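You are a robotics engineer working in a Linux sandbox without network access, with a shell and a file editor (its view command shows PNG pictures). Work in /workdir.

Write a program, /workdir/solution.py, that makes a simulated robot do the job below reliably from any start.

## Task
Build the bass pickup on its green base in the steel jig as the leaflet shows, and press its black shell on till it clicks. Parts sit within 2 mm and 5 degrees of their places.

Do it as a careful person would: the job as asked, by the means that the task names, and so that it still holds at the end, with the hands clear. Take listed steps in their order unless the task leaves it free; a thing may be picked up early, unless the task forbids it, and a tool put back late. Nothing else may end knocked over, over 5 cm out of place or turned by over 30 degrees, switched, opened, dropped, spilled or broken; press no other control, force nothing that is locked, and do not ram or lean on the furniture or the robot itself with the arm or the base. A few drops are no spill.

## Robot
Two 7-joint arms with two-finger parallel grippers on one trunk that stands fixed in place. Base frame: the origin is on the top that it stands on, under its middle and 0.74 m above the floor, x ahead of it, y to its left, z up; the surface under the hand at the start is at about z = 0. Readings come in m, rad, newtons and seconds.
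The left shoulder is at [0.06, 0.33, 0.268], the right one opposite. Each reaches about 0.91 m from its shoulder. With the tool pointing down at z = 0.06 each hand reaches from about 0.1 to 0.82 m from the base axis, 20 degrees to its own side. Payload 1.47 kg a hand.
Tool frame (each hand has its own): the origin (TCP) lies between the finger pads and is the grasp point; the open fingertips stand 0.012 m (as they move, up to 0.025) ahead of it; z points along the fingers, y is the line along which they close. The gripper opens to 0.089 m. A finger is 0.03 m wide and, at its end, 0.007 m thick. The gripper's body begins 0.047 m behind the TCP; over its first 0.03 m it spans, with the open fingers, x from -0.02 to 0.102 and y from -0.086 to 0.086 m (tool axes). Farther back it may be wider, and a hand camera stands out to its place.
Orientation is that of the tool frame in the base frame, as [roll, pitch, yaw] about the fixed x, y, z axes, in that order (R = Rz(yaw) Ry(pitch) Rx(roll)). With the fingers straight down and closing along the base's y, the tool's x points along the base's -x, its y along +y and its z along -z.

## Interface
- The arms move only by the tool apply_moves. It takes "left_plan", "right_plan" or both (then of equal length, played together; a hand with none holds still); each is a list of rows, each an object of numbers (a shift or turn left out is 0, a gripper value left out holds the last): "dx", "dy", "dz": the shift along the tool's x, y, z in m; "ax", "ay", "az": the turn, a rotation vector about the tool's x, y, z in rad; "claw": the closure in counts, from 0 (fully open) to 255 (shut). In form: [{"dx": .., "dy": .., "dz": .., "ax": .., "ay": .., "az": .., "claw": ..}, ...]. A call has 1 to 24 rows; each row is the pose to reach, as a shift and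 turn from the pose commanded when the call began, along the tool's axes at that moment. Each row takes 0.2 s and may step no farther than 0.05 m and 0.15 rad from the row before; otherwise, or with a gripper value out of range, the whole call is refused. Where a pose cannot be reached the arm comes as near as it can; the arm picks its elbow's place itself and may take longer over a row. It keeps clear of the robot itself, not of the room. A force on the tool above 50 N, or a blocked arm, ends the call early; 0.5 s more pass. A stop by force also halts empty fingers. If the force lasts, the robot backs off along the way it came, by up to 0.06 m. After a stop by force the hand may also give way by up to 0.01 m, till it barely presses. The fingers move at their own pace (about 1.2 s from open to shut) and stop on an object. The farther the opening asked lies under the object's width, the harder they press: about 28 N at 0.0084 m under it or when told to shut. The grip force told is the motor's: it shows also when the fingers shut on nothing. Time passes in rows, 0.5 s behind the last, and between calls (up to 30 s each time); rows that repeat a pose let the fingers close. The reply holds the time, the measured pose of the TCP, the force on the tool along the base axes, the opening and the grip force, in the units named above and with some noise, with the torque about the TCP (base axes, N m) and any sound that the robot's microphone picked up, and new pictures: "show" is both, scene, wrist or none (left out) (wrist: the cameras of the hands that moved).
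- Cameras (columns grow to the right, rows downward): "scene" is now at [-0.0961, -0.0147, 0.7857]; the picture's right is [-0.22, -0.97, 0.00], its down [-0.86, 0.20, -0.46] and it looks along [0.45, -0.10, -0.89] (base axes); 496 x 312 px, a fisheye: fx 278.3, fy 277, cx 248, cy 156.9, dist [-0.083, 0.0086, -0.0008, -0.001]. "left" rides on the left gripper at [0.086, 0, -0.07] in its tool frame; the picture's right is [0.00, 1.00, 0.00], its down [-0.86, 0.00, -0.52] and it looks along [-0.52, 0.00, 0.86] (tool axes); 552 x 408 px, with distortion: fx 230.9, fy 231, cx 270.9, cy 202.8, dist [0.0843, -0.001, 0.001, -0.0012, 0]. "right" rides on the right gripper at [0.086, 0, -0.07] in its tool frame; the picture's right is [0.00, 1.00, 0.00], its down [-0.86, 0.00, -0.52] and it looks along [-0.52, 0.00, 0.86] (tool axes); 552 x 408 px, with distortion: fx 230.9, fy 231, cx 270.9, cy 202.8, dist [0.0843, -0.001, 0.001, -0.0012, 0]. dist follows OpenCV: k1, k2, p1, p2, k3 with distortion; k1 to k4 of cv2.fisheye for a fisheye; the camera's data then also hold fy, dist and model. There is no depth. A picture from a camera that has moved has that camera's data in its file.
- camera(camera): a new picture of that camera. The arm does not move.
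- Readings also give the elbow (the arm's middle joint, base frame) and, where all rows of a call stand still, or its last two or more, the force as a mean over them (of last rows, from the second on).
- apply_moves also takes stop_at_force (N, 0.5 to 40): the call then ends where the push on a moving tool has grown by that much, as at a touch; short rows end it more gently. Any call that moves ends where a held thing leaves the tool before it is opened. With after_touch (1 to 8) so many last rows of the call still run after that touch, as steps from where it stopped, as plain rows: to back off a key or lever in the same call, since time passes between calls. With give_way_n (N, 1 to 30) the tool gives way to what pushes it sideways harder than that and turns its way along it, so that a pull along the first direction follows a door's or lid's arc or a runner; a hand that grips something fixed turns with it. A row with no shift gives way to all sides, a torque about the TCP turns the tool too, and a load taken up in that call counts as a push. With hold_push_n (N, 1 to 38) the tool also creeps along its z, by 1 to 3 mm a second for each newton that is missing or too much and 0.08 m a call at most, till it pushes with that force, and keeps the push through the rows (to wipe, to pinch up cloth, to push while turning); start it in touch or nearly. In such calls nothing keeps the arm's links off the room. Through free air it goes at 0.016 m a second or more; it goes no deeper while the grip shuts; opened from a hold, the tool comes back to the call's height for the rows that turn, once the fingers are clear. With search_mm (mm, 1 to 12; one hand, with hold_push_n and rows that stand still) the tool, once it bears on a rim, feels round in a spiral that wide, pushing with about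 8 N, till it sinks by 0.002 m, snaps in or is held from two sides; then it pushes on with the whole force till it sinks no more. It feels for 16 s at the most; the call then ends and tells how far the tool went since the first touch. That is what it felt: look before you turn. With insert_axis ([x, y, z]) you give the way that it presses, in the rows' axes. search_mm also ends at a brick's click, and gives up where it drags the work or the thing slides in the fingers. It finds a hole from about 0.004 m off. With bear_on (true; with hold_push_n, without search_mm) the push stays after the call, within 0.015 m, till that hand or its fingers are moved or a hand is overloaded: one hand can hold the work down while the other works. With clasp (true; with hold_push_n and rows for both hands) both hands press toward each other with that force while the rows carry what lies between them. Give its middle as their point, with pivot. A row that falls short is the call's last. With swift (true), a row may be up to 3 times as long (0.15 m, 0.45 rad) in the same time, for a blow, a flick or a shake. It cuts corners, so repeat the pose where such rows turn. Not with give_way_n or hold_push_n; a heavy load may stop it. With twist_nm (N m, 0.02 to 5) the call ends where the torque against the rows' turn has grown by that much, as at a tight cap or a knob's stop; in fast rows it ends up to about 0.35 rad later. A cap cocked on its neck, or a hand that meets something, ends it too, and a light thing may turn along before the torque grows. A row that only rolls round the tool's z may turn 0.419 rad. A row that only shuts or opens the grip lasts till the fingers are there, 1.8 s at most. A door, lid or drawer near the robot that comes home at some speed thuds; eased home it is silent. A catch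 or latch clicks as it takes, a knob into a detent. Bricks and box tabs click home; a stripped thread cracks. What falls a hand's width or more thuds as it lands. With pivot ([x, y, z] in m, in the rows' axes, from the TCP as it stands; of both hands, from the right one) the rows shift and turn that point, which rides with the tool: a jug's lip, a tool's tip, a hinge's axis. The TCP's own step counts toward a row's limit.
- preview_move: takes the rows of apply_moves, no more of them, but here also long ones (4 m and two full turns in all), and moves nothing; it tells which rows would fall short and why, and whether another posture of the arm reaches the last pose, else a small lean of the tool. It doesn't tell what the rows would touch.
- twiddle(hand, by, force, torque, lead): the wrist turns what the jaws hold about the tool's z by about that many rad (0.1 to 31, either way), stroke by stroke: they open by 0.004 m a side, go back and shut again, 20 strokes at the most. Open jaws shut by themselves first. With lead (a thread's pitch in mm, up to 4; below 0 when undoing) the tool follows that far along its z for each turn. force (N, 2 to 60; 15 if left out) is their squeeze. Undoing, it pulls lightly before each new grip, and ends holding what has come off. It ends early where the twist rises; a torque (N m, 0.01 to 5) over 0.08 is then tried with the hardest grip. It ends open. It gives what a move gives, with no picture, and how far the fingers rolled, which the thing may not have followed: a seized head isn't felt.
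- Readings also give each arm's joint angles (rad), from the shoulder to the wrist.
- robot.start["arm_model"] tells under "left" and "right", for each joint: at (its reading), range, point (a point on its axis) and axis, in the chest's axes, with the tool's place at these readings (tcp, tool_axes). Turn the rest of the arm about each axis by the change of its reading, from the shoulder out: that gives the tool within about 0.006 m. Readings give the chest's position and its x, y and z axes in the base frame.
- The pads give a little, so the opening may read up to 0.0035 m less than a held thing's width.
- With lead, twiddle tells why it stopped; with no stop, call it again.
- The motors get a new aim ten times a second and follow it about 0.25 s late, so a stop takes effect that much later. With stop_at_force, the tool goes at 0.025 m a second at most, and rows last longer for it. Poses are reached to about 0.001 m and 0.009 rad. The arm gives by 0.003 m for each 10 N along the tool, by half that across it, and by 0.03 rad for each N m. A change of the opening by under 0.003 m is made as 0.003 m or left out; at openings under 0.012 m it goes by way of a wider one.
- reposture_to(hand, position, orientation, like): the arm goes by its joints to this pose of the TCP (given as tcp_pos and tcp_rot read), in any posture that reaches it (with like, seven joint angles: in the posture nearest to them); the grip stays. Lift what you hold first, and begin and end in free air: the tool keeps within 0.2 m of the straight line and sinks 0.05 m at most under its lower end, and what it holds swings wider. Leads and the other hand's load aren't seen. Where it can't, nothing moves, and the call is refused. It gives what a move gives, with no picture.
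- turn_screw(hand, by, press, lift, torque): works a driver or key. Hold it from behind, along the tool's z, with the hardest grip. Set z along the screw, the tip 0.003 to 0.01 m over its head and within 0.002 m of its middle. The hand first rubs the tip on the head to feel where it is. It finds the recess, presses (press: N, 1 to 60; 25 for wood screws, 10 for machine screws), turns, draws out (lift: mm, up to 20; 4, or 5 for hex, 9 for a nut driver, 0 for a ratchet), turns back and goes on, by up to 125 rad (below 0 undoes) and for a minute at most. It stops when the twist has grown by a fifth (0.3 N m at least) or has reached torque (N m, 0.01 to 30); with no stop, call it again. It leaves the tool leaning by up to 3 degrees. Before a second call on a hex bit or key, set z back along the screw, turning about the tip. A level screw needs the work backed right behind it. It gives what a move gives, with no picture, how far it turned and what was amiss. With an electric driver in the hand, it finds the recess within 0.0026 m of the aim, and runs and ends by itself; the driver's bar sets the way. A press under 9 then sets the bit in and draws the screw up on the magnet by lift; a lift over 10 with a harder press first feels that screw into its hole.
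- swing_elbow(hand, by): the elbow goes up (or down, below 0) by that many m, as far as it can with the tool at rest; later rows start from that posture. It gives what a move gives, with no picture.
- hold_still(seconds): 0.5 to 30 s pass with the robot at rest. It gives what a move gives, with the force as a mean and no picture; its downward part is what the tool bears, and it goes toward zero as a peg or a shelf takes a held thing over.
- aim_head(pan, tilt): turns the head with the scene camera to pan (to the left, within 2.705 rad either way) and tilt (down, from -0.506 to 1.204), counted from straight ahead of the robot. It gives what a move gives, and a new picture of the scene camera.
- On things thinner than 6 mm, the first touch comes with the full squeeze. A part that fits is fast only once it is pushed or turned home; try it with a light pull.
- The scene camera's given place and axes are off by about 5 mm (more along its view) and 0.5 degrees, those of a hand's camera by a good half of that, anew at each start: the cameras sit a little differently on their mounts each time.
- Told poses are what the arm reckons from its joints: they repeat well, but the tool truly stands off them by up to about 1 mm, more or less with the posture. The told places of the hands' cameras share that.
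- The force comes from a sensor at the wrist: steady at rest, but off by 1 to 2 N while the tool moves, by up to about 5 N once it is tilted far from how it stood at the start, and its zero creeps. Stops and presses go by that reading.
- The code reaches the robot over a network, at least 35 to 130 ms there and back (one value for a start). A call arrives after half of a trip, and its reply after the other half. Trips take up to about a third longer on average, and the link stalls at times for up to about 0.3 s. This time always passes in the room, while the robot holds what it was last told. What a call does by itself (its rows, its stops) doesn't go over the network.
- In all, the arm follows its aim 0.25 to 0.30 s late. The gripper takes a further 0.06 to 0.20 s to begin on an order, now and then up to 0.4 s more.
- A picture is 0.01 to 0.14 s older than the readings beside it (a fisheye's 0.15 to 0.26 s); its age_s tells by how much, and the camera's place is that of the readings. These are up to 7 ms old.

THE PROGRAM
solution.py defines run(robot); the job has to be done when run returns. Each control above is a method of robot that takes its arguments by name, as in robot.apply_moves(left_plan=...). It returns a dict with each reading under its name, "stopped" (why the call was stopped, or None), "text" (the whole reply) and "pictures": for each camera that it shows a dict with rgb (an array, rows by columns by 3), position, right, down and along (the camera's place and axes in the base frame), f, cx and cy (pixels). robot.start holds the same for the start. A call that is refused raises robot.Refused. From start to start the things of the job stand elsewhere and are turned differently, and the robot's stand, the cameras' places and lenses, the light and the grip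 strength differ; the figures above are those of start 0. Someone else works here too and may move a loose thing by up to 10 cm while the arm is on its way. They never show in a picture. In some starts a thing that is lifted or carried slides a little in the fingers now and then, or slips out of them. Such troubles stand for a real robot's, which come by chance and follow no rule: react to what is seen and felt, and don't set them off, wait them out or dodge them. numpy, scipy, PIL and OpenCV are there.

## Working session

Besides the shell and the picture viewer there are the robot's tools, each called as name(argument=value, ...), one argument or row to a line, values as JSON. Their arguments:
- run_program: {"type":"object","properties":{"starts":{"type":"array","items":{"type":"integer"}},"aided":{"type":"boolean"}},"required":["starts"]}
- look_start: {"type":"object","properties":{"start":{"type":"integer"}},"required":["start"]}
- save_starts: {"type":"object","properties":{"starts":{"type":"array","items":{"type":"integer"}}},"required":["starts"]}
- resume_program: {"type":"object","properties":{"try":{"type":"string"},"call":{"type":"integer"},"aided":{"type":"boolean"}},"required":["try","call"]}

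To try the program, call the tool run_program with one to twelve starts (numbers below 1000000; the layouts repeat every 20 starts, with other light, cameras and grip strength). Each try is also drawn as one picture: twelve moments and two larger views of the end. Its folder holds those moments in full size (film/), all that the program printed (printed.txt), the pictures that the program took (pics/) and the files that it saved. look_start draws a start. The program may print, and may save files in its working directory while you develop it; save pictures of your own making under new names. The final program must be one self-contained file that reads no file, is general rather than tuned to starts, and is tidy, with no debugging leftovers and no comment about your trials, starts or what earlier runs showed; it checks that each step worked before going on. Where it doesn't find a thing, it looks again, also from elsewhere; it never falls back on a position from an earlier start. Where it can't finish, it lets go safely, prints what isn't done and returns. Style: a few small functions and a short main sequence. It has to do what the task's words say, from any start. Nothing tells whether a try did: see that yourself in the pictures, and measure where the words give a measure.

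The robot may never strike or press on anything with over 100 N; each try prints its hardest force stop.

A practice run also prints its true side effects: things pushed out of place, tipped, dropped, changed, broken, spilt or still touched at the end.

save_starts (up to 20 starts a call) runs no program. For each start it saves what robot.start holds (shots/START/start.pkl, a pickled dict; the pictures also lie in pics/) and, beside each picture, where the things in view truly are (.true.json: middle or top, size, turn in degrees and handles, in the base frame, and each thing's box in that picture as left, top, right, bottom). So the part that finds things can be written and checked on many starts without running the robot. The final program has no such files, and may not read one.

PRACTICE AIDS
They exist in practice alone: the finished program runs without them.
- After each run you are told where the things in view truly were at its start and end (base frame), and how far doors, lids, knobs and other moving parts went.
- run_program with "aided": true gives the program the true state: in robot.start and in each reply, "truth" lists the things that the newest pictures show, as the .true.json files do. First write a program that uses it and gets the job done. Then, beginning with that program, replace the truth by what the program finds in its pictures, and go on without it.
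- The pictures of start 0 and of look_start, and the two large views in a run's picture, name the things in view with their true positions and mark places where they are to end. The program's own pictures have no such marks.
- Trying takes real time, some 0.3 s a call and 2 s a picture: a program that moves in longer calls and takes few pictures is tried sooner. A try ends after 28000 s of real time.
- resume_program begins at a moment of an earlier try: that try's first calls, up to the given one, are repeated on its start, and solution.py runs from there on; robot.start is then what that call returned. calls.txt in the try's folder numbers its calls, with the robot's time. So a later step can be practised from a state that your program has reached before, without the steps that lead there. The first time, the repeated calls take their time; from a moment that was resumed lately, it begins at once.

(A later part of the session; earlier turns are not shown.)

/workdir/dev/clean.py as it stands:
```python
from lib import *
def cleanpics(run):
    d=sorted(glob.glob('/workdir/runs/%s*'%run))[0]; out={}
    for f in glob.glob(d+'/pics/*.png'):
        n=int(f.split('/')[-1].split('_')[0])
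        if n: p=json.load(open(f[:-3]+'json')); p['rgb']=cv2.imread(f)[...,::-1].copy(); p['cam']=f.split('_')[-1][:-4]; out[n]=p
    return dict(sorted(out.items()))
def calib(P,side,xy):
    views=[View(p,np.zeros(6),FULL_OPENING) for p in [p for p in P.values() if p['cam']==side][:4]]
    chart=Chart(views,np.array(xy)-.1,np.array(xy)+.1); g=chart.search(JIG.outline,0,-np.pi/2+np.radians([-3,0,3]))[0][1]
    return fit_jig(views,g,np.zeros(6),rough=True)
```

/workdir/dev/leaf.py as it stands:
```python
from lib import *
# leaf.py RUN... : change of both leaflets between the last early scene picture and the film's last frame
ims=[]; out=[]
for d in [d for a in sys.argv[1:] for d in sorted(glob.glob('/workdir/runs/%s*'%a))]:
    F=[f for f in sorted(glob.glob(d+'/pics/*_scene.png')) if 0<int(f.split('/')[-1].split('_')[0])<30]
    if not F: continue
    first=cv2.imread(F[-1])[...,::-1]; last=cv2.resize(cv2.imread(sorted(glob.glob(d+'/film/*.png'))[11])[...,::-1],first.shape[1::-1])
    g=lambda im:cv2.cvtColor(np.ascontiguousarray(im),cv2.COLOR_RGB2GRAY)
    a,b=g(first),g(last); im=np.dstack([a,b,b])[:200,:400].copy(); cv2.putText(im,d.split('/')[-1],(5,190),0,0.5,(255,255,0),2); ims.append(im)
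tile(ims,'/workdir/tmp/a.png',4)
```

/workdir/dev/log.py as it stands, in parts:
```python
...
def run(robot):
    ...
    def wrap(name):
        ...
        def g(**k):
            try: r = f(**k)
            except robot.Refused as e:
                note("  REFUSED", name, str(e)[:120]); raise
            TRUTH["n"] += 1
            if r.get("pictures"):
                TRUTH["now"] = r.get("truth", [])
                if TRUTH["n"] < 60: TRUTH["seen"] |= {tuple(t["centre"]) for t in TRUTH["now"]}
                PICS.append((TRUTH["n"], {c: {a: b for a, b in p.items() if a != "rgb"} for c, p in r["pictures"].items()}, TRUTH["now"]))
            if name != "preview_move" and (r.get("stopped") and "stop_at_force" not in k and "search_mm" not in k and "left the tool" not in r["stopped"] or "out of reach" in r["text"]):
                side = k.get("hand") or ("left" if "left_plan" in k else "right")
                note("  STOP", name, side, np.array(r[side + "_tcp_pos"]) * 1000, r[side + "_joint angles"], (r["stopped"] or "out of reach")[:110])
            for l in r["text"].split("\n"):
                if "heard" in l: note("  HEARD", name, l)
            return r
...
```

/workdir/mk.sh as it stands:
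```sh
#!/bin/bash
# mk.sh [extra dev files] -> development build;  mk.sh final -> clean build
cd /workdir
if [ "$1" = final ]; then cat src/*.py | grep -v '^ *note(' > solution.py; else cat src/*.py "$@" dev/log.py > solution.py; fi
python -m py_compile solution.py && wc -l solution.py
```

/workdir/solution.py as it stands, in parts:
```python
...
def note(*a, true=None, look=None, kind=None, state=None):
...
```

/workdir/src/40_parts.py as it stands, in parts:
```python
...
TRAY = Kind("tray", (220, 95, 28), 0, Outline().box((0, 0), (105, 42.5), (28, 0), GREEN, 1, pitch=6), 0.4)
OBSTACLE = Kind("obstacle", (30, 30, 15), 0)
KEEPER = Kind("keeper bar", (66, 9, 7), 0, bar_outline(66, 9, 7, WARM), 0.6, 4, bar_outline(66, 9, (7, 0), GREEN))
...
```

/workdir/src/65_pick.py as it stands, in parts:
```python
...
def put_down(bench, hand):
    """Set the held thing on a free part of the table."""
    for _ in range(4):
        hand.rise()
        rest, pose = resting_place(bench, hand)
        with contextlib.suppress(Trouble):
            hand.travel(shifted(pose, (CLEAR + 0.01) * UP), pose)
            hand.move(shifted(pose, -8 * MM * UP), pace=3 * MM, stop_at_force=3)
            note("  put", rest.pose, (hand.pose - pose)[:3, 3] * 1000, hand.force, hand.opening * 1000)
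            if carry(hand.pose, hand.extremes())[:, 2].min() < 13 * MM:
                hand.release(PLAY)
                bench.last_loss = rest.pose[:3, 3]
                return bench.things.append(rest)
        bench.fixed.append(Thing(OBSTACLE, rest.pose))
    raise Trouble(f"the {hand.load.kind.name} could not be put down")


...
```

View /workdir/tmp/a.png

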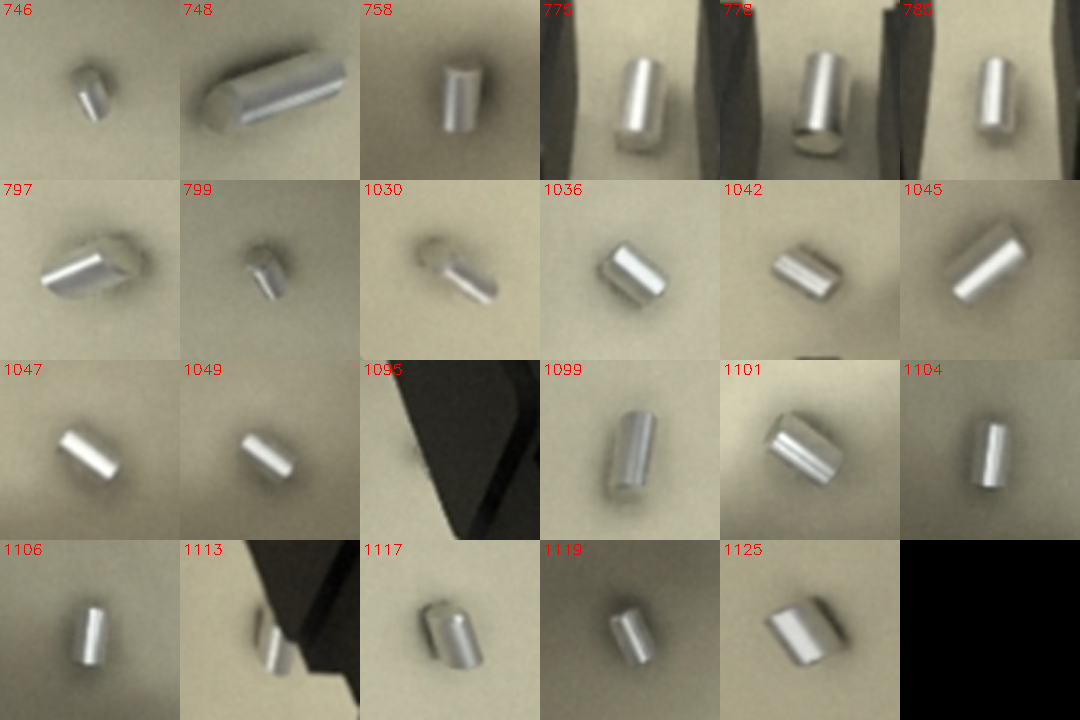

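```bash
cd /workdir; sed -i 's/OBSTACLE = Kind("obstacle", (30, 30, 15), 0)/OBSTACLE = Kind("obstacle", (19, 19, 15), 0)/' src/40_parts.py; sed -i 's/bench.fixed.append(Thing(OBSTACLE, rest.pose))/bench.things.append(Thing(OBSTACLE, rest.pose))/' src/65_pick.py; grep -n OBSTACLE src/*; ./mk.sh final; grep -c "note(" solution.py; awk 'length>140' solution.py | wc -l; cp solution.py tmp/solution_057.py
```

```text
src/40_parts.py:91:OBSTACLE = Kind("obstacle", (19, 19, 15), 0)
src/65_pick.py:123:        bench.things.append(Thing(OBSTACLE, rest.pose))
1542 solution.py
0
0
```

run_program(
  starts=[171,172,173,174,175,176,177,178,179,180,181,182],
)

```text
start 171: the program ran to its end; ended at 999 s after 721 calls; force stops 0; side effects: none; picture: runs/057_start171/film.png
truly, at the start (base frame, m): ferrite bar middle [0.268, 0.154, 0.018], turned -100.0 degrees; keeper bar middle [0.322, 0.145, 0.018], turned -100.0 degrees; keeper bar middle [0.376, 0.135, 0.018], turned -100.0 degrees; pickup coil middle [0.169, -0.055, 0.006], turned -4.0 degrees; pickup coil middle [0.288, -0.202, 0.006], turned -68.0 degrees; pole piece middle [0.357, -0.031, 0.008], turned 138.0 degrees; pole piece middle [0.314, -0.34, 0.008], turned -114.0 degrees; pole piece middle [0.471, -0.032, 0.008], turned -162.0 degrees; pole piece middle [0.308, -0.28, 0.008], turned -143.0 degrees; pole piece middle [0.354, -0.186, 0.008], turned -36.0 degrees; pickup shell middle [0.385, 0.292, 0.011], turned 175.0 degrees; leaflet middle [0.616, -0.068, 0.133], turned -88.0 degrees; pole stand middle [0.416, -0.21, 0.006], turned -90.0 degrees; ribbed board middle [0.322, 0.145, 0.007], turned -100.0 degrees; pickup base middle [0.291, -0.01, 0.023], turned -90.0 degrees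; scrap tray middle [0.366, 0.41, 0.014], turned -90.0 degrees
truly, at the end (base frame, m): pickup coil middle [0.303, -0.01, 0.028], turned 90.0 degrees; pickup coil middle [0.28, -0.009, 0.028], turned -90.0 degrees; pole piece middle [0.28, 0.0, 0.03], turned -137.0 degrees; pole piece middle [0.303, 0.0, 0.03], turned -134.0 degrees; pole piece middle [0.303, -0.019, 0.03], turned 105.0 degrees; pole piece middle [0.28, -0.019, 0.03], turned 48.0 degrees; pickup shell middle [0.291, -0.01, 0.026], turned 89.0 degrees; rusty plate middle [0.366, 0.8, 0.019], turned 0.0 degrees; pole stand middle [0.416, -0.21, 0.006], turned -90.0 degrees; scrap tray middle [0.366, 0.41, 0.014], turned -90.0 degrees; plate rest middle [0.366, 0.8, 0.009], turned -90.0 degrees; leaflet middle [0.616, -0.068, 0.133], turned -88.0 degrees
the coil is no longer at [ 0.287 -0.201  0.   ]

start 172: the program ran to its end; ended at 1123 s after 753 calls; force stops 0; side effects: none; picture: runs/057_start172/film.png
truly, at the start (base frame, m): ferrite bar middle [0.198, 0.291, 0.018], turned -111.0 degrees; keeper bar middle [0.25, 0.271, 0.018], turned -111.0 degrees; keeper bar middle [0.301, 0.251, 0.018], turned -111.0 degrees; pickup coil middle [0.206, -0.126, 0.006], turned -122.0 degrees; pickup coil middle [0.157, -0.276, 0.006], turned 8.0 degrees; pole piece middle [0.317, 0.155, 0.008], turned -2.0 degrees; pole piece middle [0.354, 0.019, 0.008], turned 168.0 degrees; pole piece middle [0.291, 0.154, 0.008], turned -79.0 degrees; pole piece middle [0.309, -0.294, 0.008], turned 124.0 degrees; pole piece middle [0.282, -0.122, 0.008], turned -135.0 degrees; pole piece middle [0.245, -0.324, 0.008], turned 28.0 degrees; pole piece middle [0.341, -0.235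, 0.008], turned -155.0 degrees; pickup shell middle [0.45, 0.006, 0.011], turned 152.0 degrees; pickup base middle [0.291, 0.04, 0.023], turned -90.0 degrees; leaflet middle [0.628, -0.051, 0.133], turned -89.0 degrees; pole stand middle [0.416, -0.16, 0.006], turned -90.0 degrees
truly, at the end (base frame, m): pickup coil middle [0.303, 0.041, 0.028], turned 90.0 degrees; pickup coil middle [0.279, 0.041, 0.028], turned 90.0 degrees; pole piece middle [0.303, 0.031, 0.03], turned 118.0 degrees; pickup shell middle [0.291, 0.04, 0.026], turned 89.0 degrees; scrap tray middle [0.366, 0.46, 0.014], turned -90.0 degrees; pole stand middle [0.416, -0.16, 0.006], turned -90.0 degrees; rusty plate middle [0.366, 0.85, 0.019], turned 0.0 degrees; ribbed board middle [0.25, 0.271, 0.007], turned -111.0 degrees
the keeper bar is not in the fingers
the coil is not in the fingers

start 173: the program ran to its end; ended at 1139 s after 951 calls; force stops 0; side effects: none; picture: runs/057_start173/film.png
truly, at the start (base frame, m): ferrite bar middle [0.169, 0.236, 0.018], turned -106.0 degrees; keeper bar middle [0.222, 0.221, 0.018], turned -106.0 degrees; keeper bar middle [0.275, 0.206, 0.018], turned -106.0 degrees; pickup coil middle [0.109, -0.01, 0.006], turned -5.0 degrees; pickup coil middle [0.326, -0.092, 0.006], turned -170.0 degrees; pole piece middle [0.293, -0.265, 0.008], turned 113.0 degrees; pole piece middle [0.343, 0.033, 0.008], turned 138.0 degrees; pole piece middle [0.359, 0.178, 0.008], turned 68.0 degrees; pole piece middle [0.27, -0.151, 0.008], turned 93.0 degrees; pickup shell middle [0.399, 0.037, 0.011], turned -99.0 degrees; leaflet middle [0.564, -0.013, 0.133], turned -85.0 degrees; pole stand middle [0.366, -0.21, 0.006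], turned -90.0 degrees; ribbed board middle [0.222, 0.221, 0.007], turned -106.0 degrees; pickup base middle [0.241, -0.01, 0.023], turned -90.0 degrees; scrap tray middle [0.316, 0.41, 0.014], turned -90.0 degrees
truly, at the end (base frame, m): keeper bar middle [0.23, -0.009, 0.018], turned 90.0 degrees; keeper bar middle [0.254, -0.009, 0.018], turned -90.0 degrees; pickup coil middle [0.229, -0.01, 0.028], turned 90.0 degrees; pickup coil middle [0.254, -0.01, 0.028], turned -90.0 degrees; pole piece middle [0.253, 0.0, 0.03], turned -114.0 degrees; pole piece middle [0.254, 0.019, 0.03], turned -73.0 degrees; pole piece middle [0.229, 0.019, 0.03], turned -134.0 degrees; pickup shell middle [0.241, -0.009, 0.026], turned 90.0 degrees; scrap tray middle [0.316, 0.41, 0.014], turned -90.0 degrees; pole stand middle [0.366, -0.21, 0.006], turned -90.0 degrees; leaflet middle [0.589, 0.61, 0.133], turned -90.0 degrees

start 174: the program ran to its end; ended at 1004 s after 577 calls; force stops 0; side effects: none; picture: runs/057_start174/film.png
truly, at the start (base frame, m): ferrite bar middle [0.327, 0.225, 0.018], turned -68.0 degrees; keeper bar middle [0.378, 0.246, 0.018], turned -68.0 degrees; keeper bar middle [0.43, 0.266, 0.018], turned -68.0 degrees; pickup coil middle [0.163, 0.082, 0.006], turned 1.0 degrees; pickup coil middle [0.181, 0.152, 0.006], turned -152.0 degrees; pole piece middle [0.358, -0.089, 0.008], turned -7.0 degrees; pole piece middle [0.446, 0.044, 0.008], turned -71.0 degrees; pole piece middle [0.398, 0.148, 0.008], turned -89.0 degrees; pole piece middle [0.39, -0.024, 0.008], turned -104.0 degrees; pole piece middle [0.292, -0.246, 0.008], turned 163.0 degrees; pickup shell middle [0.169, -0.056, 0.011], turned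 70.0 degrees; pole stand middle [0.416, -0.16, 0.006], turned -90.0 degrees; leaflet middle [0.621, 0.054, 0.133], turned -90.0 degrees; ribbed board middle [0.378, 0.246, 0.007], turned -68.0 degrees; pickup base middle [0.291, 0.04, 0.023], turned -90.0 degrees; scrap tray middle [0.366, 0.46, 0.014], turned -90.0 degrees
truly, at the end (base frame, m): ferrite bar middle [0.291, 0.041, 0.018], turned -90.0 degrees; keeper bar middle [0.303, 0.041, 0.018], turned 90.0 degrees; keeper bar middle [0.279, 0.04, 0.018], turned 90.0 degrees; pickup coil middle [0.279, 0.04, 0.028], turned 90.0 degrees; pickup coil middle [0.303, 0.04, 0.028], turned 90.0 degrees; pole piece middle [0.303, 0.012, 0.03], turned -45.0 degrees; pole piece middle [0.279, 0.069, 0.03], turned -58.0 degrees; pole piece middle [0.303, 0.069, 0.03], turned 45.0 degrees; pickup shell middle [0.291, 0.04, 0.026], turned 90.0 degrees; scrap tray middle [0.366, 0.46, 0.014], turned -90.0 degrees; pole stand middle [0.416, -0.16, 0.006], turned -90.0 degrees; rusty plate middle [0.366, 0.85, 0.019], turned 0.0 degrees
the pole piece is no longer under the hand

start 175: the program ran to its end; ended at 1132 s after 714 calls; force stops 0; side effects: none; picture: runs/057_start175/film.png
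truly, at the start (base frame, m): ferrite bar middle [0.231, 0.186, 0.018], turned -95.0 degrees; keeper bar middle [0.285, 0.181, 0.018], turned -95.0 degrees; keeper bar middle [0.34, 0.175, 0.018], turned -95.0 degrees; pickup coil middle [0.211, -0.182, 0.006], turned 87.0 degrees; pickup coil middle [0.394, -0.361, 0.006], turned 163.0 degrees; pole piece middle [0.37, 0.019, 0.008], turned -133.0 degrees; pole piece middle [0.324, -0.099, 0.008], turned -56.0 degrees; pole piece middle [0.422, 0.06, 0.008], turned 180.0 degrees; pole piece middle [0.379, -0.069, 0.008], turned 115.0 degrees; pole piece middle [0.333, -0.019, 0.008], turned -47.0 degrees; pole piece middle [0.41, -0.07, 0.008], turned 26.0 degrees; pickup shell middle [0.116, -0.009, 0.011], turned -96.0 degrees; pole stand middle [0.366, -0.21, 0.006], turned -90.0 degrees; leaflet middle [0.561, 0.026, 0.133], turned -96.0 degrees; ribbed board middle [0.285, 0.181, 0.007], turned -95.0 degrees; pickup base middle [0.241, -0.01, 0.023], turned -90.0 degrees
truly, at the end (base frame, m): pickup coil middle [0.253, -0.009, 0.028], turned 90.0 degrees; pickup coil middle [0.23, -0.009, 0.028], turned -90.0 degrees; pole piece middle [0.253, 0.001, 0.03], turned -107.0 degrees; pole piece middle [0.23, -0.019, 0.03], turned 38.0 degrees; pole piece middle [0.254, -0.018, 0.03], turned -90.0 degrees; pole piece middle [0.23, 0.0, 0.03], turned 47.0 degrees; pickup shell middle [0.241, -0.009, 0.026], turned -89.0 degrees; scrap tray middle [0.316, 0.41, 0.014], turned -90.0 degrees; pole stand middle [0.366, -0.21, 0.006], turned -90.0 degrees; leaflet middle [0.589, 0.61, 0.133], turned -90.0 degrees

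start 176: the program ran to its end; ended at 1301 s after 971 calls; force stops 0; side effects: none; picture: runs/057_start176/film.png
truly, at the start (base frame, m): ferrite bar middle [0.213, 0.258, 0.018], turned -72.0 degrees; keeper bar middle [0.265, 0.275, 0.018], turned -72.0 degrees; keeper bar middle [0.317, 0.292, 0.018], turned -72.0 degrees; pickup coil middle [0.165, -0.049, 0.006], turned 124.0 degrees; pickup coil middle [0.274, -0.132, 0.006], turned -73.0 degrees; pole piece middle [0.231, -0.089, 0.008], turned -96.0 degrees; pole piece middle [0.224, 0.016, 0.008], turned -155.0 degrees; pole piece middle [0.476, -0.073, 0.008], turned 180.0 degrees; pole piece middle [0.398, 0.014, 0.008], turned 155.0 degrees; pole piece middle [0.306, 0.149, 0.008], turned 167.0 degrees; pole piece middle [0.268, 0.15, 0.008], turned 104.0 degrees; pole piece middle [0.23, -0.182, 0.008], turned -74.0 degrees; pickup shell middle [0.459, -0.001, 0.011], turned 76.0 degrees; pole stand middle [0.416, -0.16, 0.006], turned -90.0 degrees; leaflet middle [0.619, -0.029, 0.133], turned -87.0 degrees; pickup base middle [0.291, 0.04, 0.023], turned -90.0 degrees
truly, at the end (base frame, m): keeper bar middle [0.279, 0.041, 0.018], turned -90.0 degrees; keeper bar middle [0.303, 0.041, 0.018], turned -90.0 degrees; pole piece middle [0.303, 0.05, 0.03], turned -68.0 degrees; pole piece middle [0.279, 0.012, 0.03], turned 44.0 degrees; pole piece middle [0.303, 0.069, 0.03], turned -27.0 degrees; pickup shell middle [0.291, 0.04, 0.026], turned -90.0 degrees; scrap tray middle [0.366, 0.46, 0.014], turned -90.0 degrees; pole stand middle [0.416, -0.16, 0.006], turned -90.0 degrees; rusty plate middle [0.366, 0.85, 0.019], turned 0.0 degrees; ribbed board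 middle [0.265, 0.275, 0.007], turned -72.0 degrees
the pole piece is no longer under the hand
the fingers missed the pole piece

start 177: the program ran to its end; ended at 950 s after 544 calls; force stops 0; side effects: none; picture: runs/057_start177/film.png
truly, at the start (base frame, m): ferrite bar middle [0.227, 0.26, 0.018], turned -106.0 degrees; keeper bar middle [0.28, 0.245, 0.018], turned -106.0 degrees; keeper bar middle [0.333, 0.23, 0.018], turned -106.0 degrees; pickup coil middle [0.516, -0.213, 0.006], turned 4.0 degrees; pickup coil middle [0.139, -0.206, 0.006], turned -163.0 degrees; pole piece middle [0.386, 0.127, 0.008], turned 168.0 degrees; pole piece middle [0.292, -0.09, 0.008], turned 18.0 degrees; pole piece middle [0.325, -0.189, 0.008], turned 13.0 degrees; pole piece middle [0.423, 0.077, 0.008], turned 116.0 degrees; pickup shell middle [0.477, -0.298, 0.011], turned 159.0 degrees; leaflet middle [0.574, 0.036, 0.133], turned -90.0 degrees; ribbed board middle [0.28, 0.245, 0.007], turned -106.0 degrees; pickup base middle [0.291, 0.04, 0.023], turned -90.0 degrees; pole stand middle [0.416, -0.16, 0.006], turned -90.0 degrees; scrap tray middle [0.366, 0.46, 0.014], turned -90.0 degrees
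truly, at the end (base frame, m): ferrite bar middle [0.292, 0.041, 0.018], turned -90.0 degrees; keeper bar middle [0.304, 0.041, 0.018], turned -90.0 degrees; keeper bar middle [0.28, 0.041, 0.018], turned 90.0 degrees; pickup coil middle [0.28, 0.041, 0.028], turned 90.0 degrees; pole piece middle [0.28, 0.032, 0.03], turned 44.0 degrees; pole piece middle [0.304, 0.069, 0.03], turned -48.0 degrees; pole piece middle [0.304, 0.05, 0.03], turned -35.0 degrees; pole piece middle [0.304, 0.012, 0.03], turned 23.0 degrees; pickup shell middle [0.291, 0.04, 0.026], turned 90.0 degrees; scrap tray middle [0.366, 0.46, 0.014], turned -90.0 degrees; pole stand middle [0.416, -0.16, 0.006], turned -90.0 degrees; rusty plate middle [0.366, 0.85, 0.019], turned 0.0 degrees; plate rest middle [0.366, 0.85, 0.009], turned -90.0 degrees

start 178: the program ran to its end; ended at 955 s after 546 calls; force stops 0; side effects: none; picture: runs/057_start178/film.png
truly, at the start (base frame, m): ferrite bar middle [0.296, 0.235, 0.018], turned -121.0 degrees; keeper bar middle [0.343, 0.206, 0.018], turned -121.0 degrees; keeper bar middle [0.39, 0.178, 0.018], turned -121.0 degrees; pickup coil middle [0.367, -0.34, 0.006], turned 138.0 degrees; pickup coil middle [0.341, -0.202, 0.006], turned -106.0 degrees; pole piece middle [0.286, -0.206, 0.008], turned 90.0 degrees; pole piece middle [0.496, -0.209, 0.008], turned 0.0 degrees; pole piece middle [0.273, -0.15, 0.008], turned -141.0 degrees; pole piece middle [0.416, -0.057, 0.008], turned 140.0 degrees; pole piece middle [0.49, -0.182, 0.008], turned -88.0 degrees; pole piece middle [0.412, -0.086, 0.008], turned -20.0 degrees; pickup shell middle [0.421, 0.018, 0.011], turned 28.0 degrees; leaflet middle [0.618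, 0.025, 0.133], turned -92.0 degrees; pickup base middle [0.291, -0.01, 0.023], turned -90.0 degrees; pole stand middle [0.416, -0.21, 0.006], turned -90.0 degrees; ribbed board middle [0.343, 0.206, 0.007], turned -121.0 degrees
truly, at the end (base frame, m): keeper bar middle [0.28, -0.009, 0.018], turned -90.0 degrees; pickup coil middle [0.279, -0.009, 0.028], turned 90.0 degrees; pickup coil middle [0.303, -0.009, 0.028], turned -90.0 degrees; pole piece middle [0.304, 0.019, 0.03], turned 76.0 degrees; pole piece middle [0.28, 0.0, 0.03], turned 137.0 degrees; pickup shell middle [0.291, -0.009, 0.026], turned -90.0 degrees; rusty plate middle [0.366, 0.8, 0.019], turned 0.0 degrees; pole stand middle [0.416, -0.21, 0.006], turned -90.0 degrees; scrap tray middle [0.366, 0.41, 0.014], turned -90.0 degrees; plate rest middle [0.366, 0.8, 0.009], turned -90.0 degrees

start 179: the program ran to its end; ended at 887 s after 537 calls; force stops 0; side effects: none; picture: runs/057_start179/film.png
truly, at the start (base frame, m): ferrite bar middle [0.096, 0.157, 0.018], turned -86.0 degrees; keeper bar middle [0.151, 0.161, 0.018], turned -86.0 degrees; keeper bar middle [0.205, 0.164, 0.018], turned -86.0 degrees; pickup coil middle [0.205, -0.288, 0.006], turned -161.0 degrees; pickup coil middle [0.093, 0.048, 0.006], turned -61.0 degrees; pole piece middle [0.381, -0.146, 0.008], turned 33.0 degrees; pole piece middle [0.386, -0.335, 0.008], turned -126.0 degrees; pole piece middle [0.326, -0.109, 0.008], turned -37.0 degrees; pole piece middle [0.271, -0.092, 0.008], turned 29.0 degrees; pole piece middle [0.378, -0.039, 0.008], turned -1.0 degrees; pickup shell middle [0.33, 0.124, 0.011], turned 29.0 degrees; leaflet middle [0.53, -0.042, 0.133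], turned -90.0 degrees; pole stand middle [0.316, -0.21, 0.006], turned -90.0 degrees; pickup base middle [0.191, -0.01, 0.023], turned -90.0 degrees
truly, at the end (base frame, m): ferrite bar middle [0.191, -0.009, 0.018], turned -90.0 degrees; keeper bar middle [0.203, -0.009, 0.018], turned 90.0 degrees; keeper bar middle [0.179, -0.009, 0.018], turned 90.0 degrees; pickup coil middle [0.179, -0.01, 0.028], turned -90.0 degrees; pole piece middle [0.204, -0.038, 0.03], turned -45.0 degrees; pole piece middle [0.204, -0.019, 0.03], turned 16.0 degrees; pole piece middle [0.179, 0.0, 0.03], turned -75.0 degrees; pickup shell middle [0.191, -0.009, 0.026], turned -89.0 degrees; scrap tray middle [0.266, 0.41, 0.014], turned -90.0 degrees; leaflet middle [0.54, 0.61, 0.133], turned -90.0 degrees; pole stand middle [0.316, -0.21, 0.006], turned -90.0 degrees; leaflet middle [0.53, -0.042, 0.133], turned -90.0 degrees

start 180: the program ran to its end; ended at 1003 s after 593 calls; force stops 0; side effects: none; picture: runs/057_start180/film.png
truly, at the start (base frame, m): ferrite bar middle [0.239, 0.249, 0.018], turned -79.0 degrees; keeper bar middle [0.293, 0.259, 0.018], turned -79.0 degrees; keeper bar middle [0.347, 0.269, 0.018], turned -79.0 degrees; pickup coil middle [0.263, -0.085, 0.006], turned 97.0 degrees; pickup coil middle [0.223, -0.245, 0.006], turned 47.0 degrees; pole piece middle [0.361, -0.078, 0.008], turned -6.0 degrees; pole piece middle [0.358, -0.017, 0.008], turned 5.0 degrees; pole piece middle [0.305, 0.14, 0.008], turned 64.0 degrees; pole piece middle [0.387, -0.016, 0.008], turned 164.0 degrees; pole piece middle [0.343, -0.327, 0.008], turned 2.0 degrees; pickup shell middle [0.374, 0.057, 0.011], turned 108.0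 degrees; pole stand middle [0.366, -0.16, 0.006], turned -90.0 degrees; leaflet middle [0.571, -0.02, 0.133], turned -93.0 degrees; pickup base middle [0.241, 0.04, 0.023], turned -90.0 degrees; ribbed board middle [0.293, 0.259, 0.007], turned -79.0 degrees
truly, at the end (base frame, m): ferrite bar middle [0.241, 0.041, 0.018], turned 90.0 degrees; keeper bar middle [0.254, 0.041, 0.018], turned 90.0 degrees; keeper bar middle [0.23, 0.041, 0.018], turned 90.0 degrees; pickup coil middle [0.229, 0.041, 0.028], turned 90.0 degrees; pole piece middle [0.253, 0.05, 0.03], turned -74.0 degrees; pole piece middle [0.229, 0.032, 0.03], turned 103.0 degrees; pole piece middle [0.229, 0.069, 0.03], turned 69.0 degrees; pole piece middle [0.254, 0.069, 0.03], turned -41.0 degrees; pickup shell middle [0.241, 0.041, 0.026], turned -90.0 degrees; scrap tray middle [0.316, 0.46, 0.014], turned -90.0 degrees; rusty plate middle [0.316, 0.85, 0.019], turned 0.0 degrees; pole stand middle [0.366, -0.16, 0.006], turned -90.0 degrees; leaflet middle [0.589, 0.66, 0.133], turned -90.0 degrees
the keeper bar is not in the fingers
the pole piece is no longer under the hand

start 181: the program ran to its end; ended at 1104 s after 624 calls; force stops 0; side effects: none; picture: runs/057_start181/film.png
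truly, at the start (base frame, m): ferrite bar middle [0.303, 0.236, 0.018], turned -81.0 degrees; keeper bar middle [0.358, 0.244, 0.018], turned -81.0 degrees; keeper bar middle [0.412, 0.253, 0.018], turned -81.0 degrees; pickup coil middle [0.229, -0.044, 0.006], turned 31.0 degrees; pickup coil middle [0.396, 0.043, 0.006], turned -161.0 degrees; pole piece middle [0.485, 0.234, 0.008], turned -81.0 degrees; pole piece middle [0.346, -0.244, 0.008], turned 178.0 degrees; pole piece middle [0.498, -0.161, 0.008], turned 75.0 degrees; pole piece middle [0.377, 0.163, 0.008], turned 97.0 degrees; pole piece middle [0.481, 0.044, 0.008], turned 130.0 degrees; pole piece middle [0.342, -0.019, 0.008], turned 160.0 degrees; pole piece middle [0.398, 0.108, 0.008], turned 168.0 degrees; pickup shell middle [0.106, 0.156, 0.011], turned 102.0 degrees; leaflet middle [0.624, 0.127, 0.133], turned -90.0 degrees; pole stand middle [0.416, -0.11, 0.006], turned -90.0 degrees; ribbed board middle [0.358, 0.244, 0.007], turned -81.0 degrees
truly, at the end (base frame, m): pickup coil middle [0.304, 0.091, 0.028], turned 90.0 degrees; pickup coil middle [0.279, 0.091, 0.028], turned 90.0 degrees; pole piece middle [0.304, 0.063, 0.03], turned 15.0 degrees; pole piece middle [0.304, 0.1, 0.03], turned 106.0 degrees; pole piece middle [0.304, 0.082, 0.03], turned 136.0 degrees; pole piece middle [0.304, 0.119, 0.03], turned 105.0 degrees; pole piece middle [0.28, 0.082, 0.03], turned 46.0 degrees; pole piece middle [0.279, 0.063, 0.03], turned -105.0 degrees; pickup shell middle [0.291, 0.091, 0.026], turned 90.0 degrees; scrap tray middle [0.366, 0.51, 0.014], turned -90.0 degrees; pole stand middle [0.416, -0.11, 0.006], turned -90.0 degrees; rusty plate middle [0.366, 0.9, 0.019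], turned 0.0 degrees

start 182: the program ran to its end; ended at 1082 s after 712 calls; force stops 0; side effects: none; picture: runs/057_start182/film.png
truly, at the start (base frame, m): ferrite bar middle [0.301, 0.276, 0.018], turned -111.0 degrees; keeper bar middle [0.353, 0.257, 0.018], turned -111.0 degrees; keeper bar middle [0.404, 0.237, 0.018], turned -111.0 degrees; pickup coil middle [0.402, -0.282, 0.006], turned 146.0 degrees; pickup coil middle [0.305, -0.161, 0.006], turned 83.0 degrees; pole piece middle [0.372, -0.005, 0.008], turned -86.0 degrees; pole piece middle [0.371, 0.089, 0.008], turned 116.0 degrees; pole piece middle [0.541, -0.274, 0.008], turned -100.0 degrees; pole piece middle [0.263, -0.301, 0.008], turned -121.0 degrees; pole piece middle [0.435, 0.035, 0.008], turned 102.0 degrees; pole piece middle [0.442, 0.084, 0.008], turned -28.0 degrees; pole piece middle [0.32, -0.083, 0.008], turned 132.0 degrees; pickup shell middle [0.164, 0.071, 0.011], turned 38.0 degrees; pickup base middle [0.291, 0.04, 0.023], turned -90.0 degrees; leaflet middle [0.605, 0.015, 0.133], turned -92.0 degrees; pole stand middle [0.416, -0.16, 0.006], turned -90.0 degrees
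truly, at the end (base frame, m): ferrite bar middle [0.292, 0.041, 0.018], turned -90.0 degrees; keeper bar middle [0.28, 0.041, 0.018], turned 90.0 degrees; keeper bar middle [0.304, 0.041, 0.018], turned 90.0 degrees; pickup coil middle [0.28, 0.041, 0.028], turned 90.0 degrees; pickup coil middle [0.304, 0.04, 0.028], turned 90.0 degrees; pole piece middle [0.304, 0.012, 0.03], turned -44.0 degrees; pole piece middle [0.28, 0.05, 0.03], turned 68.0 degrees; pole piece middle [0.28, 0.069, 0.03], turned -75.0 degrees; pole piece middle [0.304, 0.05, 0.03], turned -45.0 degrees; pole piece middle [0.28, 0.012, 0.03], turned -43.0 degrees; pole piece middle [0.28, 0.031, 0.03], turned 65.0 degrees; pickup shell middle [0.291, 0.041, 0.026], turned 90.0 degrees; scrap tray middle [0.366, 0.46, 0.014], turned -90.0 degrees; pole stand middle [0.416, -0.16, 0.006], turned -90.0 degrees; rusty plate middle [0.366, 0.85, 0.019], turned 0.0 degrees; plate rest middle [0.366, 0.85, 0.009], turned -90.0 degrees
the pole piece is not in the fingers
```

```bash
cd /workdir/dev; python ends.py 057 | tail -15; cp ../tmp/a.png ../tmp/ends.png; python leaf.py 057 | tail -15
```

```text
(no output)
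```

View /workdir/tmp/ends.png

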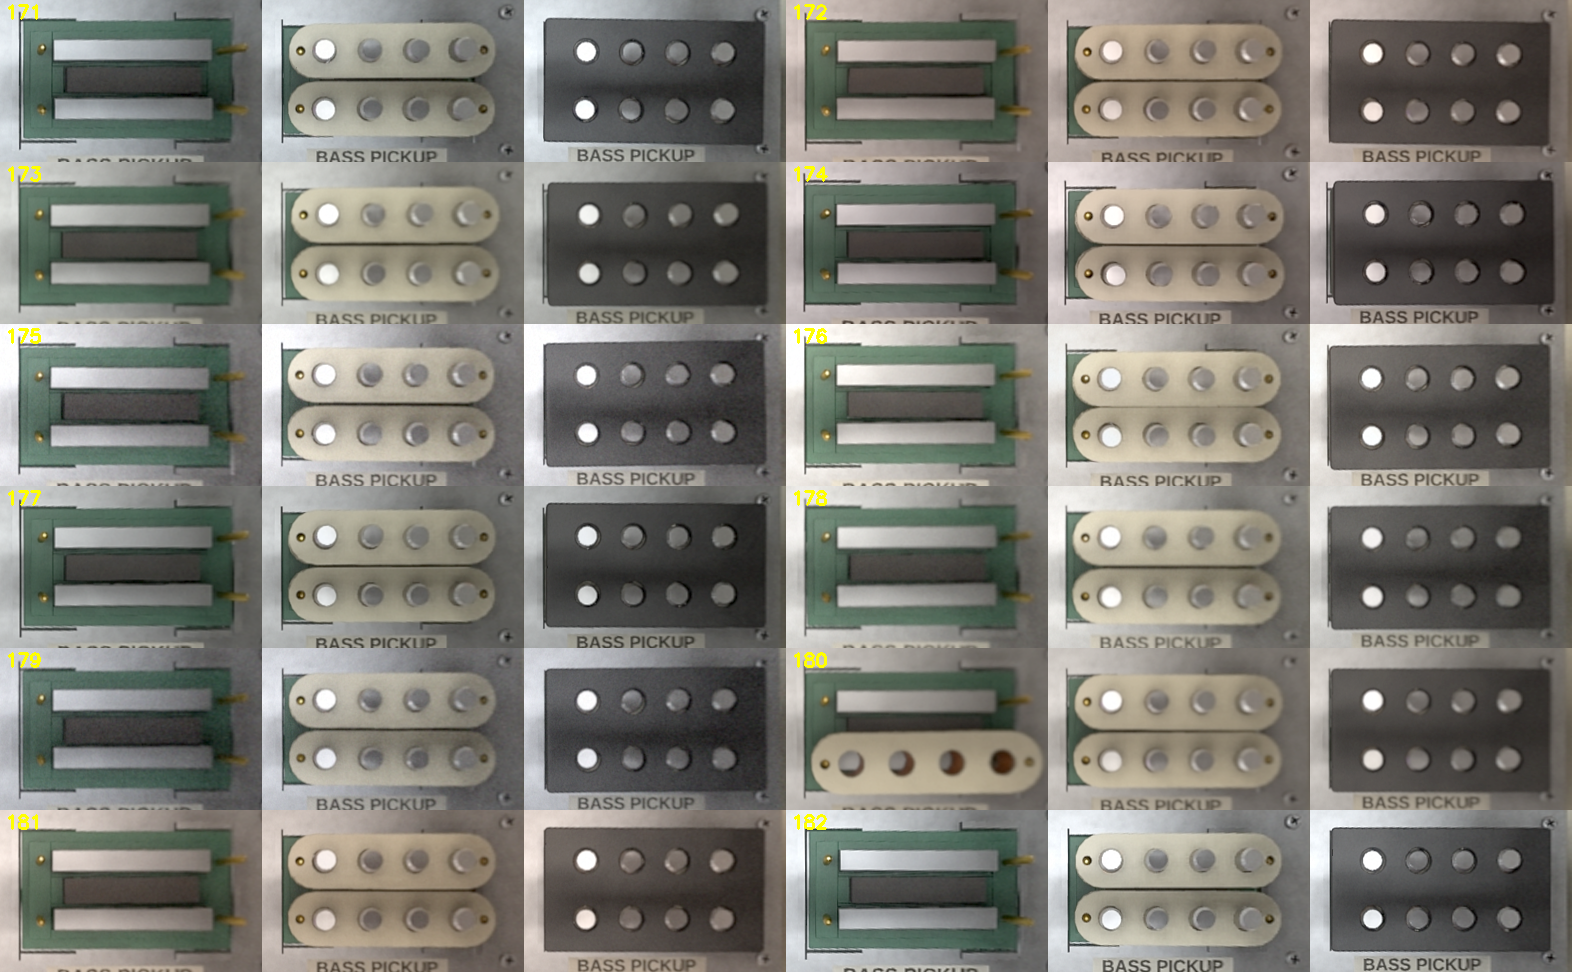

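View /workdir/tmp/a.png

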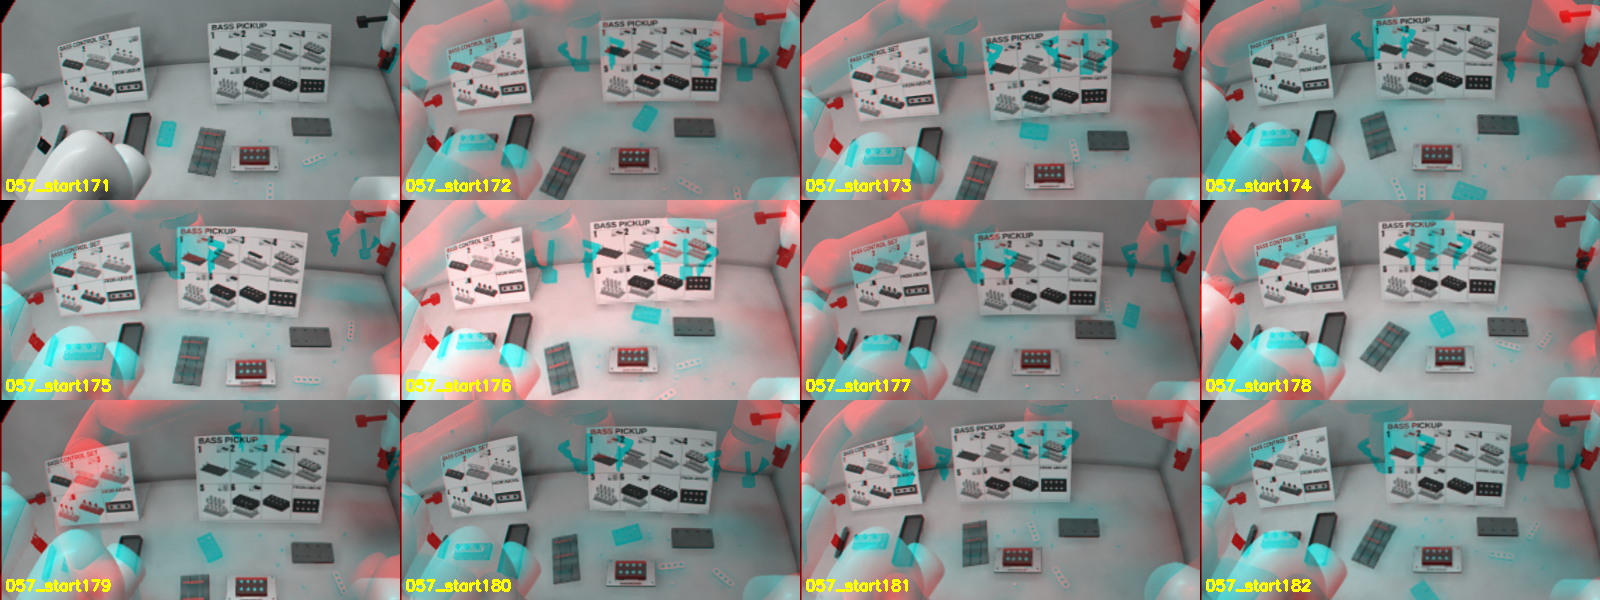

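```bash
cd /workdir/dev; cat tlist.py | head -30; for s in 173 176 171 175 182; do echo "== $s"; awk '{print $4}' ../runs/057_start$s/calls.txt | sort | uniq -c | tr '\n' ' '; echo; done; echo; awk '{printf "%s", substr($4,1,1)}' ../runs/057_start173/calls.txt | fold -w 200
```

```text
from clean import *
P=cleanpics(sys.argv[1]); a,b=map(int,sys.argv[2:4]); out=[]
for n,p in P.items():
    if a<=n<=b and p['cam']!='scene':
        T=View(p).told@np.linalg.inv(CAMERA); out.append('%d%s(%d,%d,%d|%d)'%(n,p['cam'][0],*(T[:3,3]*1000).round(),np.degrees(np.arccos(min(1,-T[2,2])))))
print(' '.join(out))
== 173
      1 aim_head     253 apply_moves     145 camera      14 preview_move     243 reposture_to 
== 176
      1 aim_head     244 apply_moves     146 camera      16 preview_move     404 reposture_to 
== 171
      2 aim_head     243 apply_moves     143 camera      14 preview_move     186 reposture_to 
== 175
      1 aim_head     252 apply_moves     143 camera      15 preview_move     209 reposture_to 
== 182
      1 aim_head     266 apply_moves     150 camera      17 preview_move     198 reposture_to 

arrcrcrcrcraaaracrcrcrrcrrrrcrcrcrcraaaracrcrcrcrrrcrcrcrcarrpacaacaarrrrrrcacacaaaracrcrcraaaaracrcrcraaaracarpacaacaarcacaaaracrcrcraaaraarrrrrrrrrrrracaaarrrrrrrrrrrrrrrraarrrrrrrrrrrrrrrrpacaacaar
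rrrrrrrrrrrcacaaaracrcrcraaaaracrcrcraaaaracrcrcraaaracarpacaacaarcacaaaracrcrcraaaracarpacaacaarcacaaaracrcrcraaaracarpacaacaarcacacaaaracrcrcraaarrrrcarpacaacaarcacaaarrracrcrcraaarrracarpacaacaarrr
cacaaaracrcrcraaaracarpacaacaarcacaaaracrcrcraaarrrrrrrrrrrrrrrrrrrrrrrrrrrrrrrracarpacaacaarcacacacacaaaaracrcrcraaaracarpacaacaarcacaaaracrcrcraaaracarpacaacaarcacaaaaracrcrcraaaracarpacaacaarcacaaa
racrcrcraaaracarpacaacaarcacaaaracrcrcraaaraaaraaaraaarr
```

```bash
cd /workdir/runs; for s in 171 172 173 174 175 176 177 178 179 180 181 182; do echo -n "$s:$(wc -l < 057_start$s/calls.txt) "; done; echo; head -3 057_start173/calls.txt; sed -n 120,200p 057_start173/calls.txt | awk '{printf "%s:%s:%s ", $1,$2,substr($4,1,1)}'; echo; cd ../dev; python tlist.py 057_start173 100 260
```

```text
171:588 172:671 173:656 174:577 175:620 176:811 177:544 178:546 179:537 180:593 181:624 182:632 
1 1.3 s aim_head
2 5.8 s reposture_to
3 12.4 s reposture_to
120:217.2:r 121:217.3:c 122:219.1:a 123:219.2:c 124:221.1:a 125:222.1:a 126:223.5:a 127:224.6:r 128:226.4:a 129:226.5:c 130:229.2:r 131:229.2:c 132:231.9:r 133:232.0:c 134:236.6:r 135:239.8:a 136:243.8:a 137:245.0:a 138:250.3:r 139:253.1:a 140:256.8:a 141:259.2:r 142:264.8:r 143:268.1:r 144:270.2:r 145:272.5:r 146:275.4:r 147:276.9:r 148:278.1:r 149:279.3:r 150:281.9:r 151:283.1:r 152:284.5:r 153:287.3:a 154:287.4:c 155:291.7:a 156:294.9:a 157:296.9:a 158:299.4:r 159:301.8:r 160:305.1:r 161:306.5:r 162:308.1:r 163:310.4:r 164:312.0:r 165:314.2:r 166:315.8:r 167:318.0:r 168:319.6:r 169:321.8:r 170:323.4:r 171:325.7:r 172:327.3:r 173:329.9:r 174:332.6:a 175:334.6:a 176:337.1:r 177:339.5:r 178:341.2:r 179:343.4:r 180:345.0:r 181:347.2:r 182:348.8:r 183:351.0:r 184:352.5:r 185:354.7:r 186:356.3:r 187:358.5:r 188:360.0:r 189:362.2:r 190:363.8:r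 191:365.8:r 192:365.9:p 193:367.7:a 194:367.8:c 195:369.1:a 196:370.7:a 197:370.8:c 198:372.2:a 199:373.6:a 200:374.7:r 
105r(242,-49,80|0) 107r(232,-10,80|0) 109r(242,30,80|0) 119r(242,-50,80|0) 121r(232,-10,80|0) 124r(242,30,80|0) 132r(266,167,80|0) 138r(276,208,64|0) 141r(277,207,42|0) 145r(254,-10,77|0) 147r(253,-9,48|0) 154r(242,-50,80|0) 156r(232,-10,80|0) 158r(241,29,80|0) 237r(190,201,80|0)
```

```bash
cd /workdir; cat runs/0[345]*/log.txt | grep REFUSED | sed 's/^[0-9]* *//' | cut -c1-130 | sort | uniq -c | sort -rn | head; sed -i 's|note("  REFUSED", name, str(e)\[:120\]); raise|note("  REFUSED", k.get("hand"), np.array(k.get("position", [0])) * 1000, k.get("like"), str(e)[:40]); raise|' dev/log.py; ./mk.sh
```

```text
    259 REFUSED reposture_to it found no way there; nothing moved
1633 solution.py
```

run_program(
  starts=[173,176],
)

```text
start 173: the program ran to its end; ended at 1488 s after 1120 calls; force stops 0; side effects: none; picture: runs/058_start173/film.png
truly, at the start (base frame, m): ferrite bar middle [0.169, 0.236, 0.018], turned -106.0 degrees; keeper bar middle [0.222, 0.221, 0.018], turned -106.0 degrees; keeper bar middle [0.275, 0.206, 0.018], turned -106.0 degrees; pickup coil middle [0.109, -0.01, 0.006], turned -5.0 degrees; pickup coil middle [0.326, -0.092, 0.006], turned -170.0 degrees; pole piece middle [0.293, -0.265, 0.008], turned 113.0 degrees; pole piece middle [0.343, 0.033, 0.008], turned 138.0 degrees; pole piece middle [0.359, 0.178, 0.008], turned 68.0 degrees; pole piece middle [0.27, -0.151, 0.008], turned 93.0 degrees; pickup shell middle [0.399, 0.037, 0.011], turned -99.0 degrees; leaflet middle [0.564, -0.013, 0.133], turned -85.0 degrees; pole stand middle [0.366, -0.21, 0.006], turned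 -90.0 degrees; ribbed board middle [0.222, 0.221, 0.007], turned -106.0 degrees; pickup base middle [0.241, -0.01, 0.023], turned -90.0 degrees; scrap tray middle [0.316, 0.41, 0.014], turned -90.0 degrees
truly, at the end (base frame, m): pickup shell middle [0.242, -0.01, 0.026], turned 90.0 degrees; dome knob middle [0.316, 0.558, 0.053], turned -90.0 degrees; chrome plate middle [0.316, 0.61, 0.035], turned -90.0 degrees; rusty plate middle [0.316, 0.8, 0.019], turned 0.0 degrees; scrap tray middle [0.316, 0.41, 0.014], turned -90.0 degrees; plate rest middle [0.316, 0.8, 0.009], turned -90.0 degrees; pole stand middle [0.366, -0.21, 0.006], turned -90.0 degrees; leaflet middle [0.589, 0.61, 0.133], turned -90.0 degrees
the pole piece is not in the fingers
the pole piece is not in the fingers
the pole piece is not in the fingers
calls 846 pics 182 cpu 185

start 176: the program ran to its end; ended at 1410 s after 1055 calls; force stops 0; side effects: none; picture: runs/058_start176/film.png
truly, at the start (base frame, m): ferrite bar middle [0.213, 0.258, 0.018], turned -72.0 degrees; keeper bar middle [0.265, 0.275, 0.018], turned -72.0 degrees; keeper bar middle [0.317, 0.292, 0.018], turned -72.0 degrees; pickup coil middle [0.165, -0.049, 0.006], turned 124.0 degrees; pickup coil middle [0.274, -0.132, 0.006], turned -73.0 degrees; pole piece middle [0.231, -0.089, 0.008], turned -96.0 degrees; pole piece middle [0.224, 0.016, 0.008], turned -155.0 degrees; pole piece middle [0.476, -0.073, 0.008], turned 180.0 degrees; pole piece middle [0.398, 0.014, 0.008], turned 155.0 degrees; pole piece middle [0.306, 0.149, 0.008], turned 167.0 degrees; pole piece middle [0.268, 0.15, 0.008], turned 104.0 degrees; pole piece middle [0.23, -0.182, 0.008], turned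 -74.0 degrees; pickup shell middle [0.459, -0.001, 0.011], turned 76.0 degrees; pole stand middle [0.416, -0.16, 0.006], turned -90.0 degrees; leaflet middle [0.619, -0.029, 0.133], turned -87.0 degrees; pickup base middle [0.291, 0.04, 0.023], turned -90.0 degrees
truly, at the end (base frame, m): pickup shell middle [0.291, 0.04, 0.026], turned -90.0 degrees; dome knob middle [0.366, 0.608, 0.053], turned -90.0 degrees; chrome plate middle [0.366, 0.66, 0.035], turned -90.0 degrees; scrap tray middle [0.366, 0.46, 0.014], turned -90.0 degrees; pole stand middle [0.416, -0.16, 0.006], turned -90.0 degrees; rusty plate middle [0.366, 0.85, 0.019], turned 0.0 degrees; plate rest middle [0.366, 0.85, 0.009], turned -90.0 degrees; ribbed board middle [0.265, 0.275, 0.007], turned -72.0 degrees
the pole piece is no longer under the hand
the fingers missed the pole piece
calls 895 pics 171 cpu 132
```

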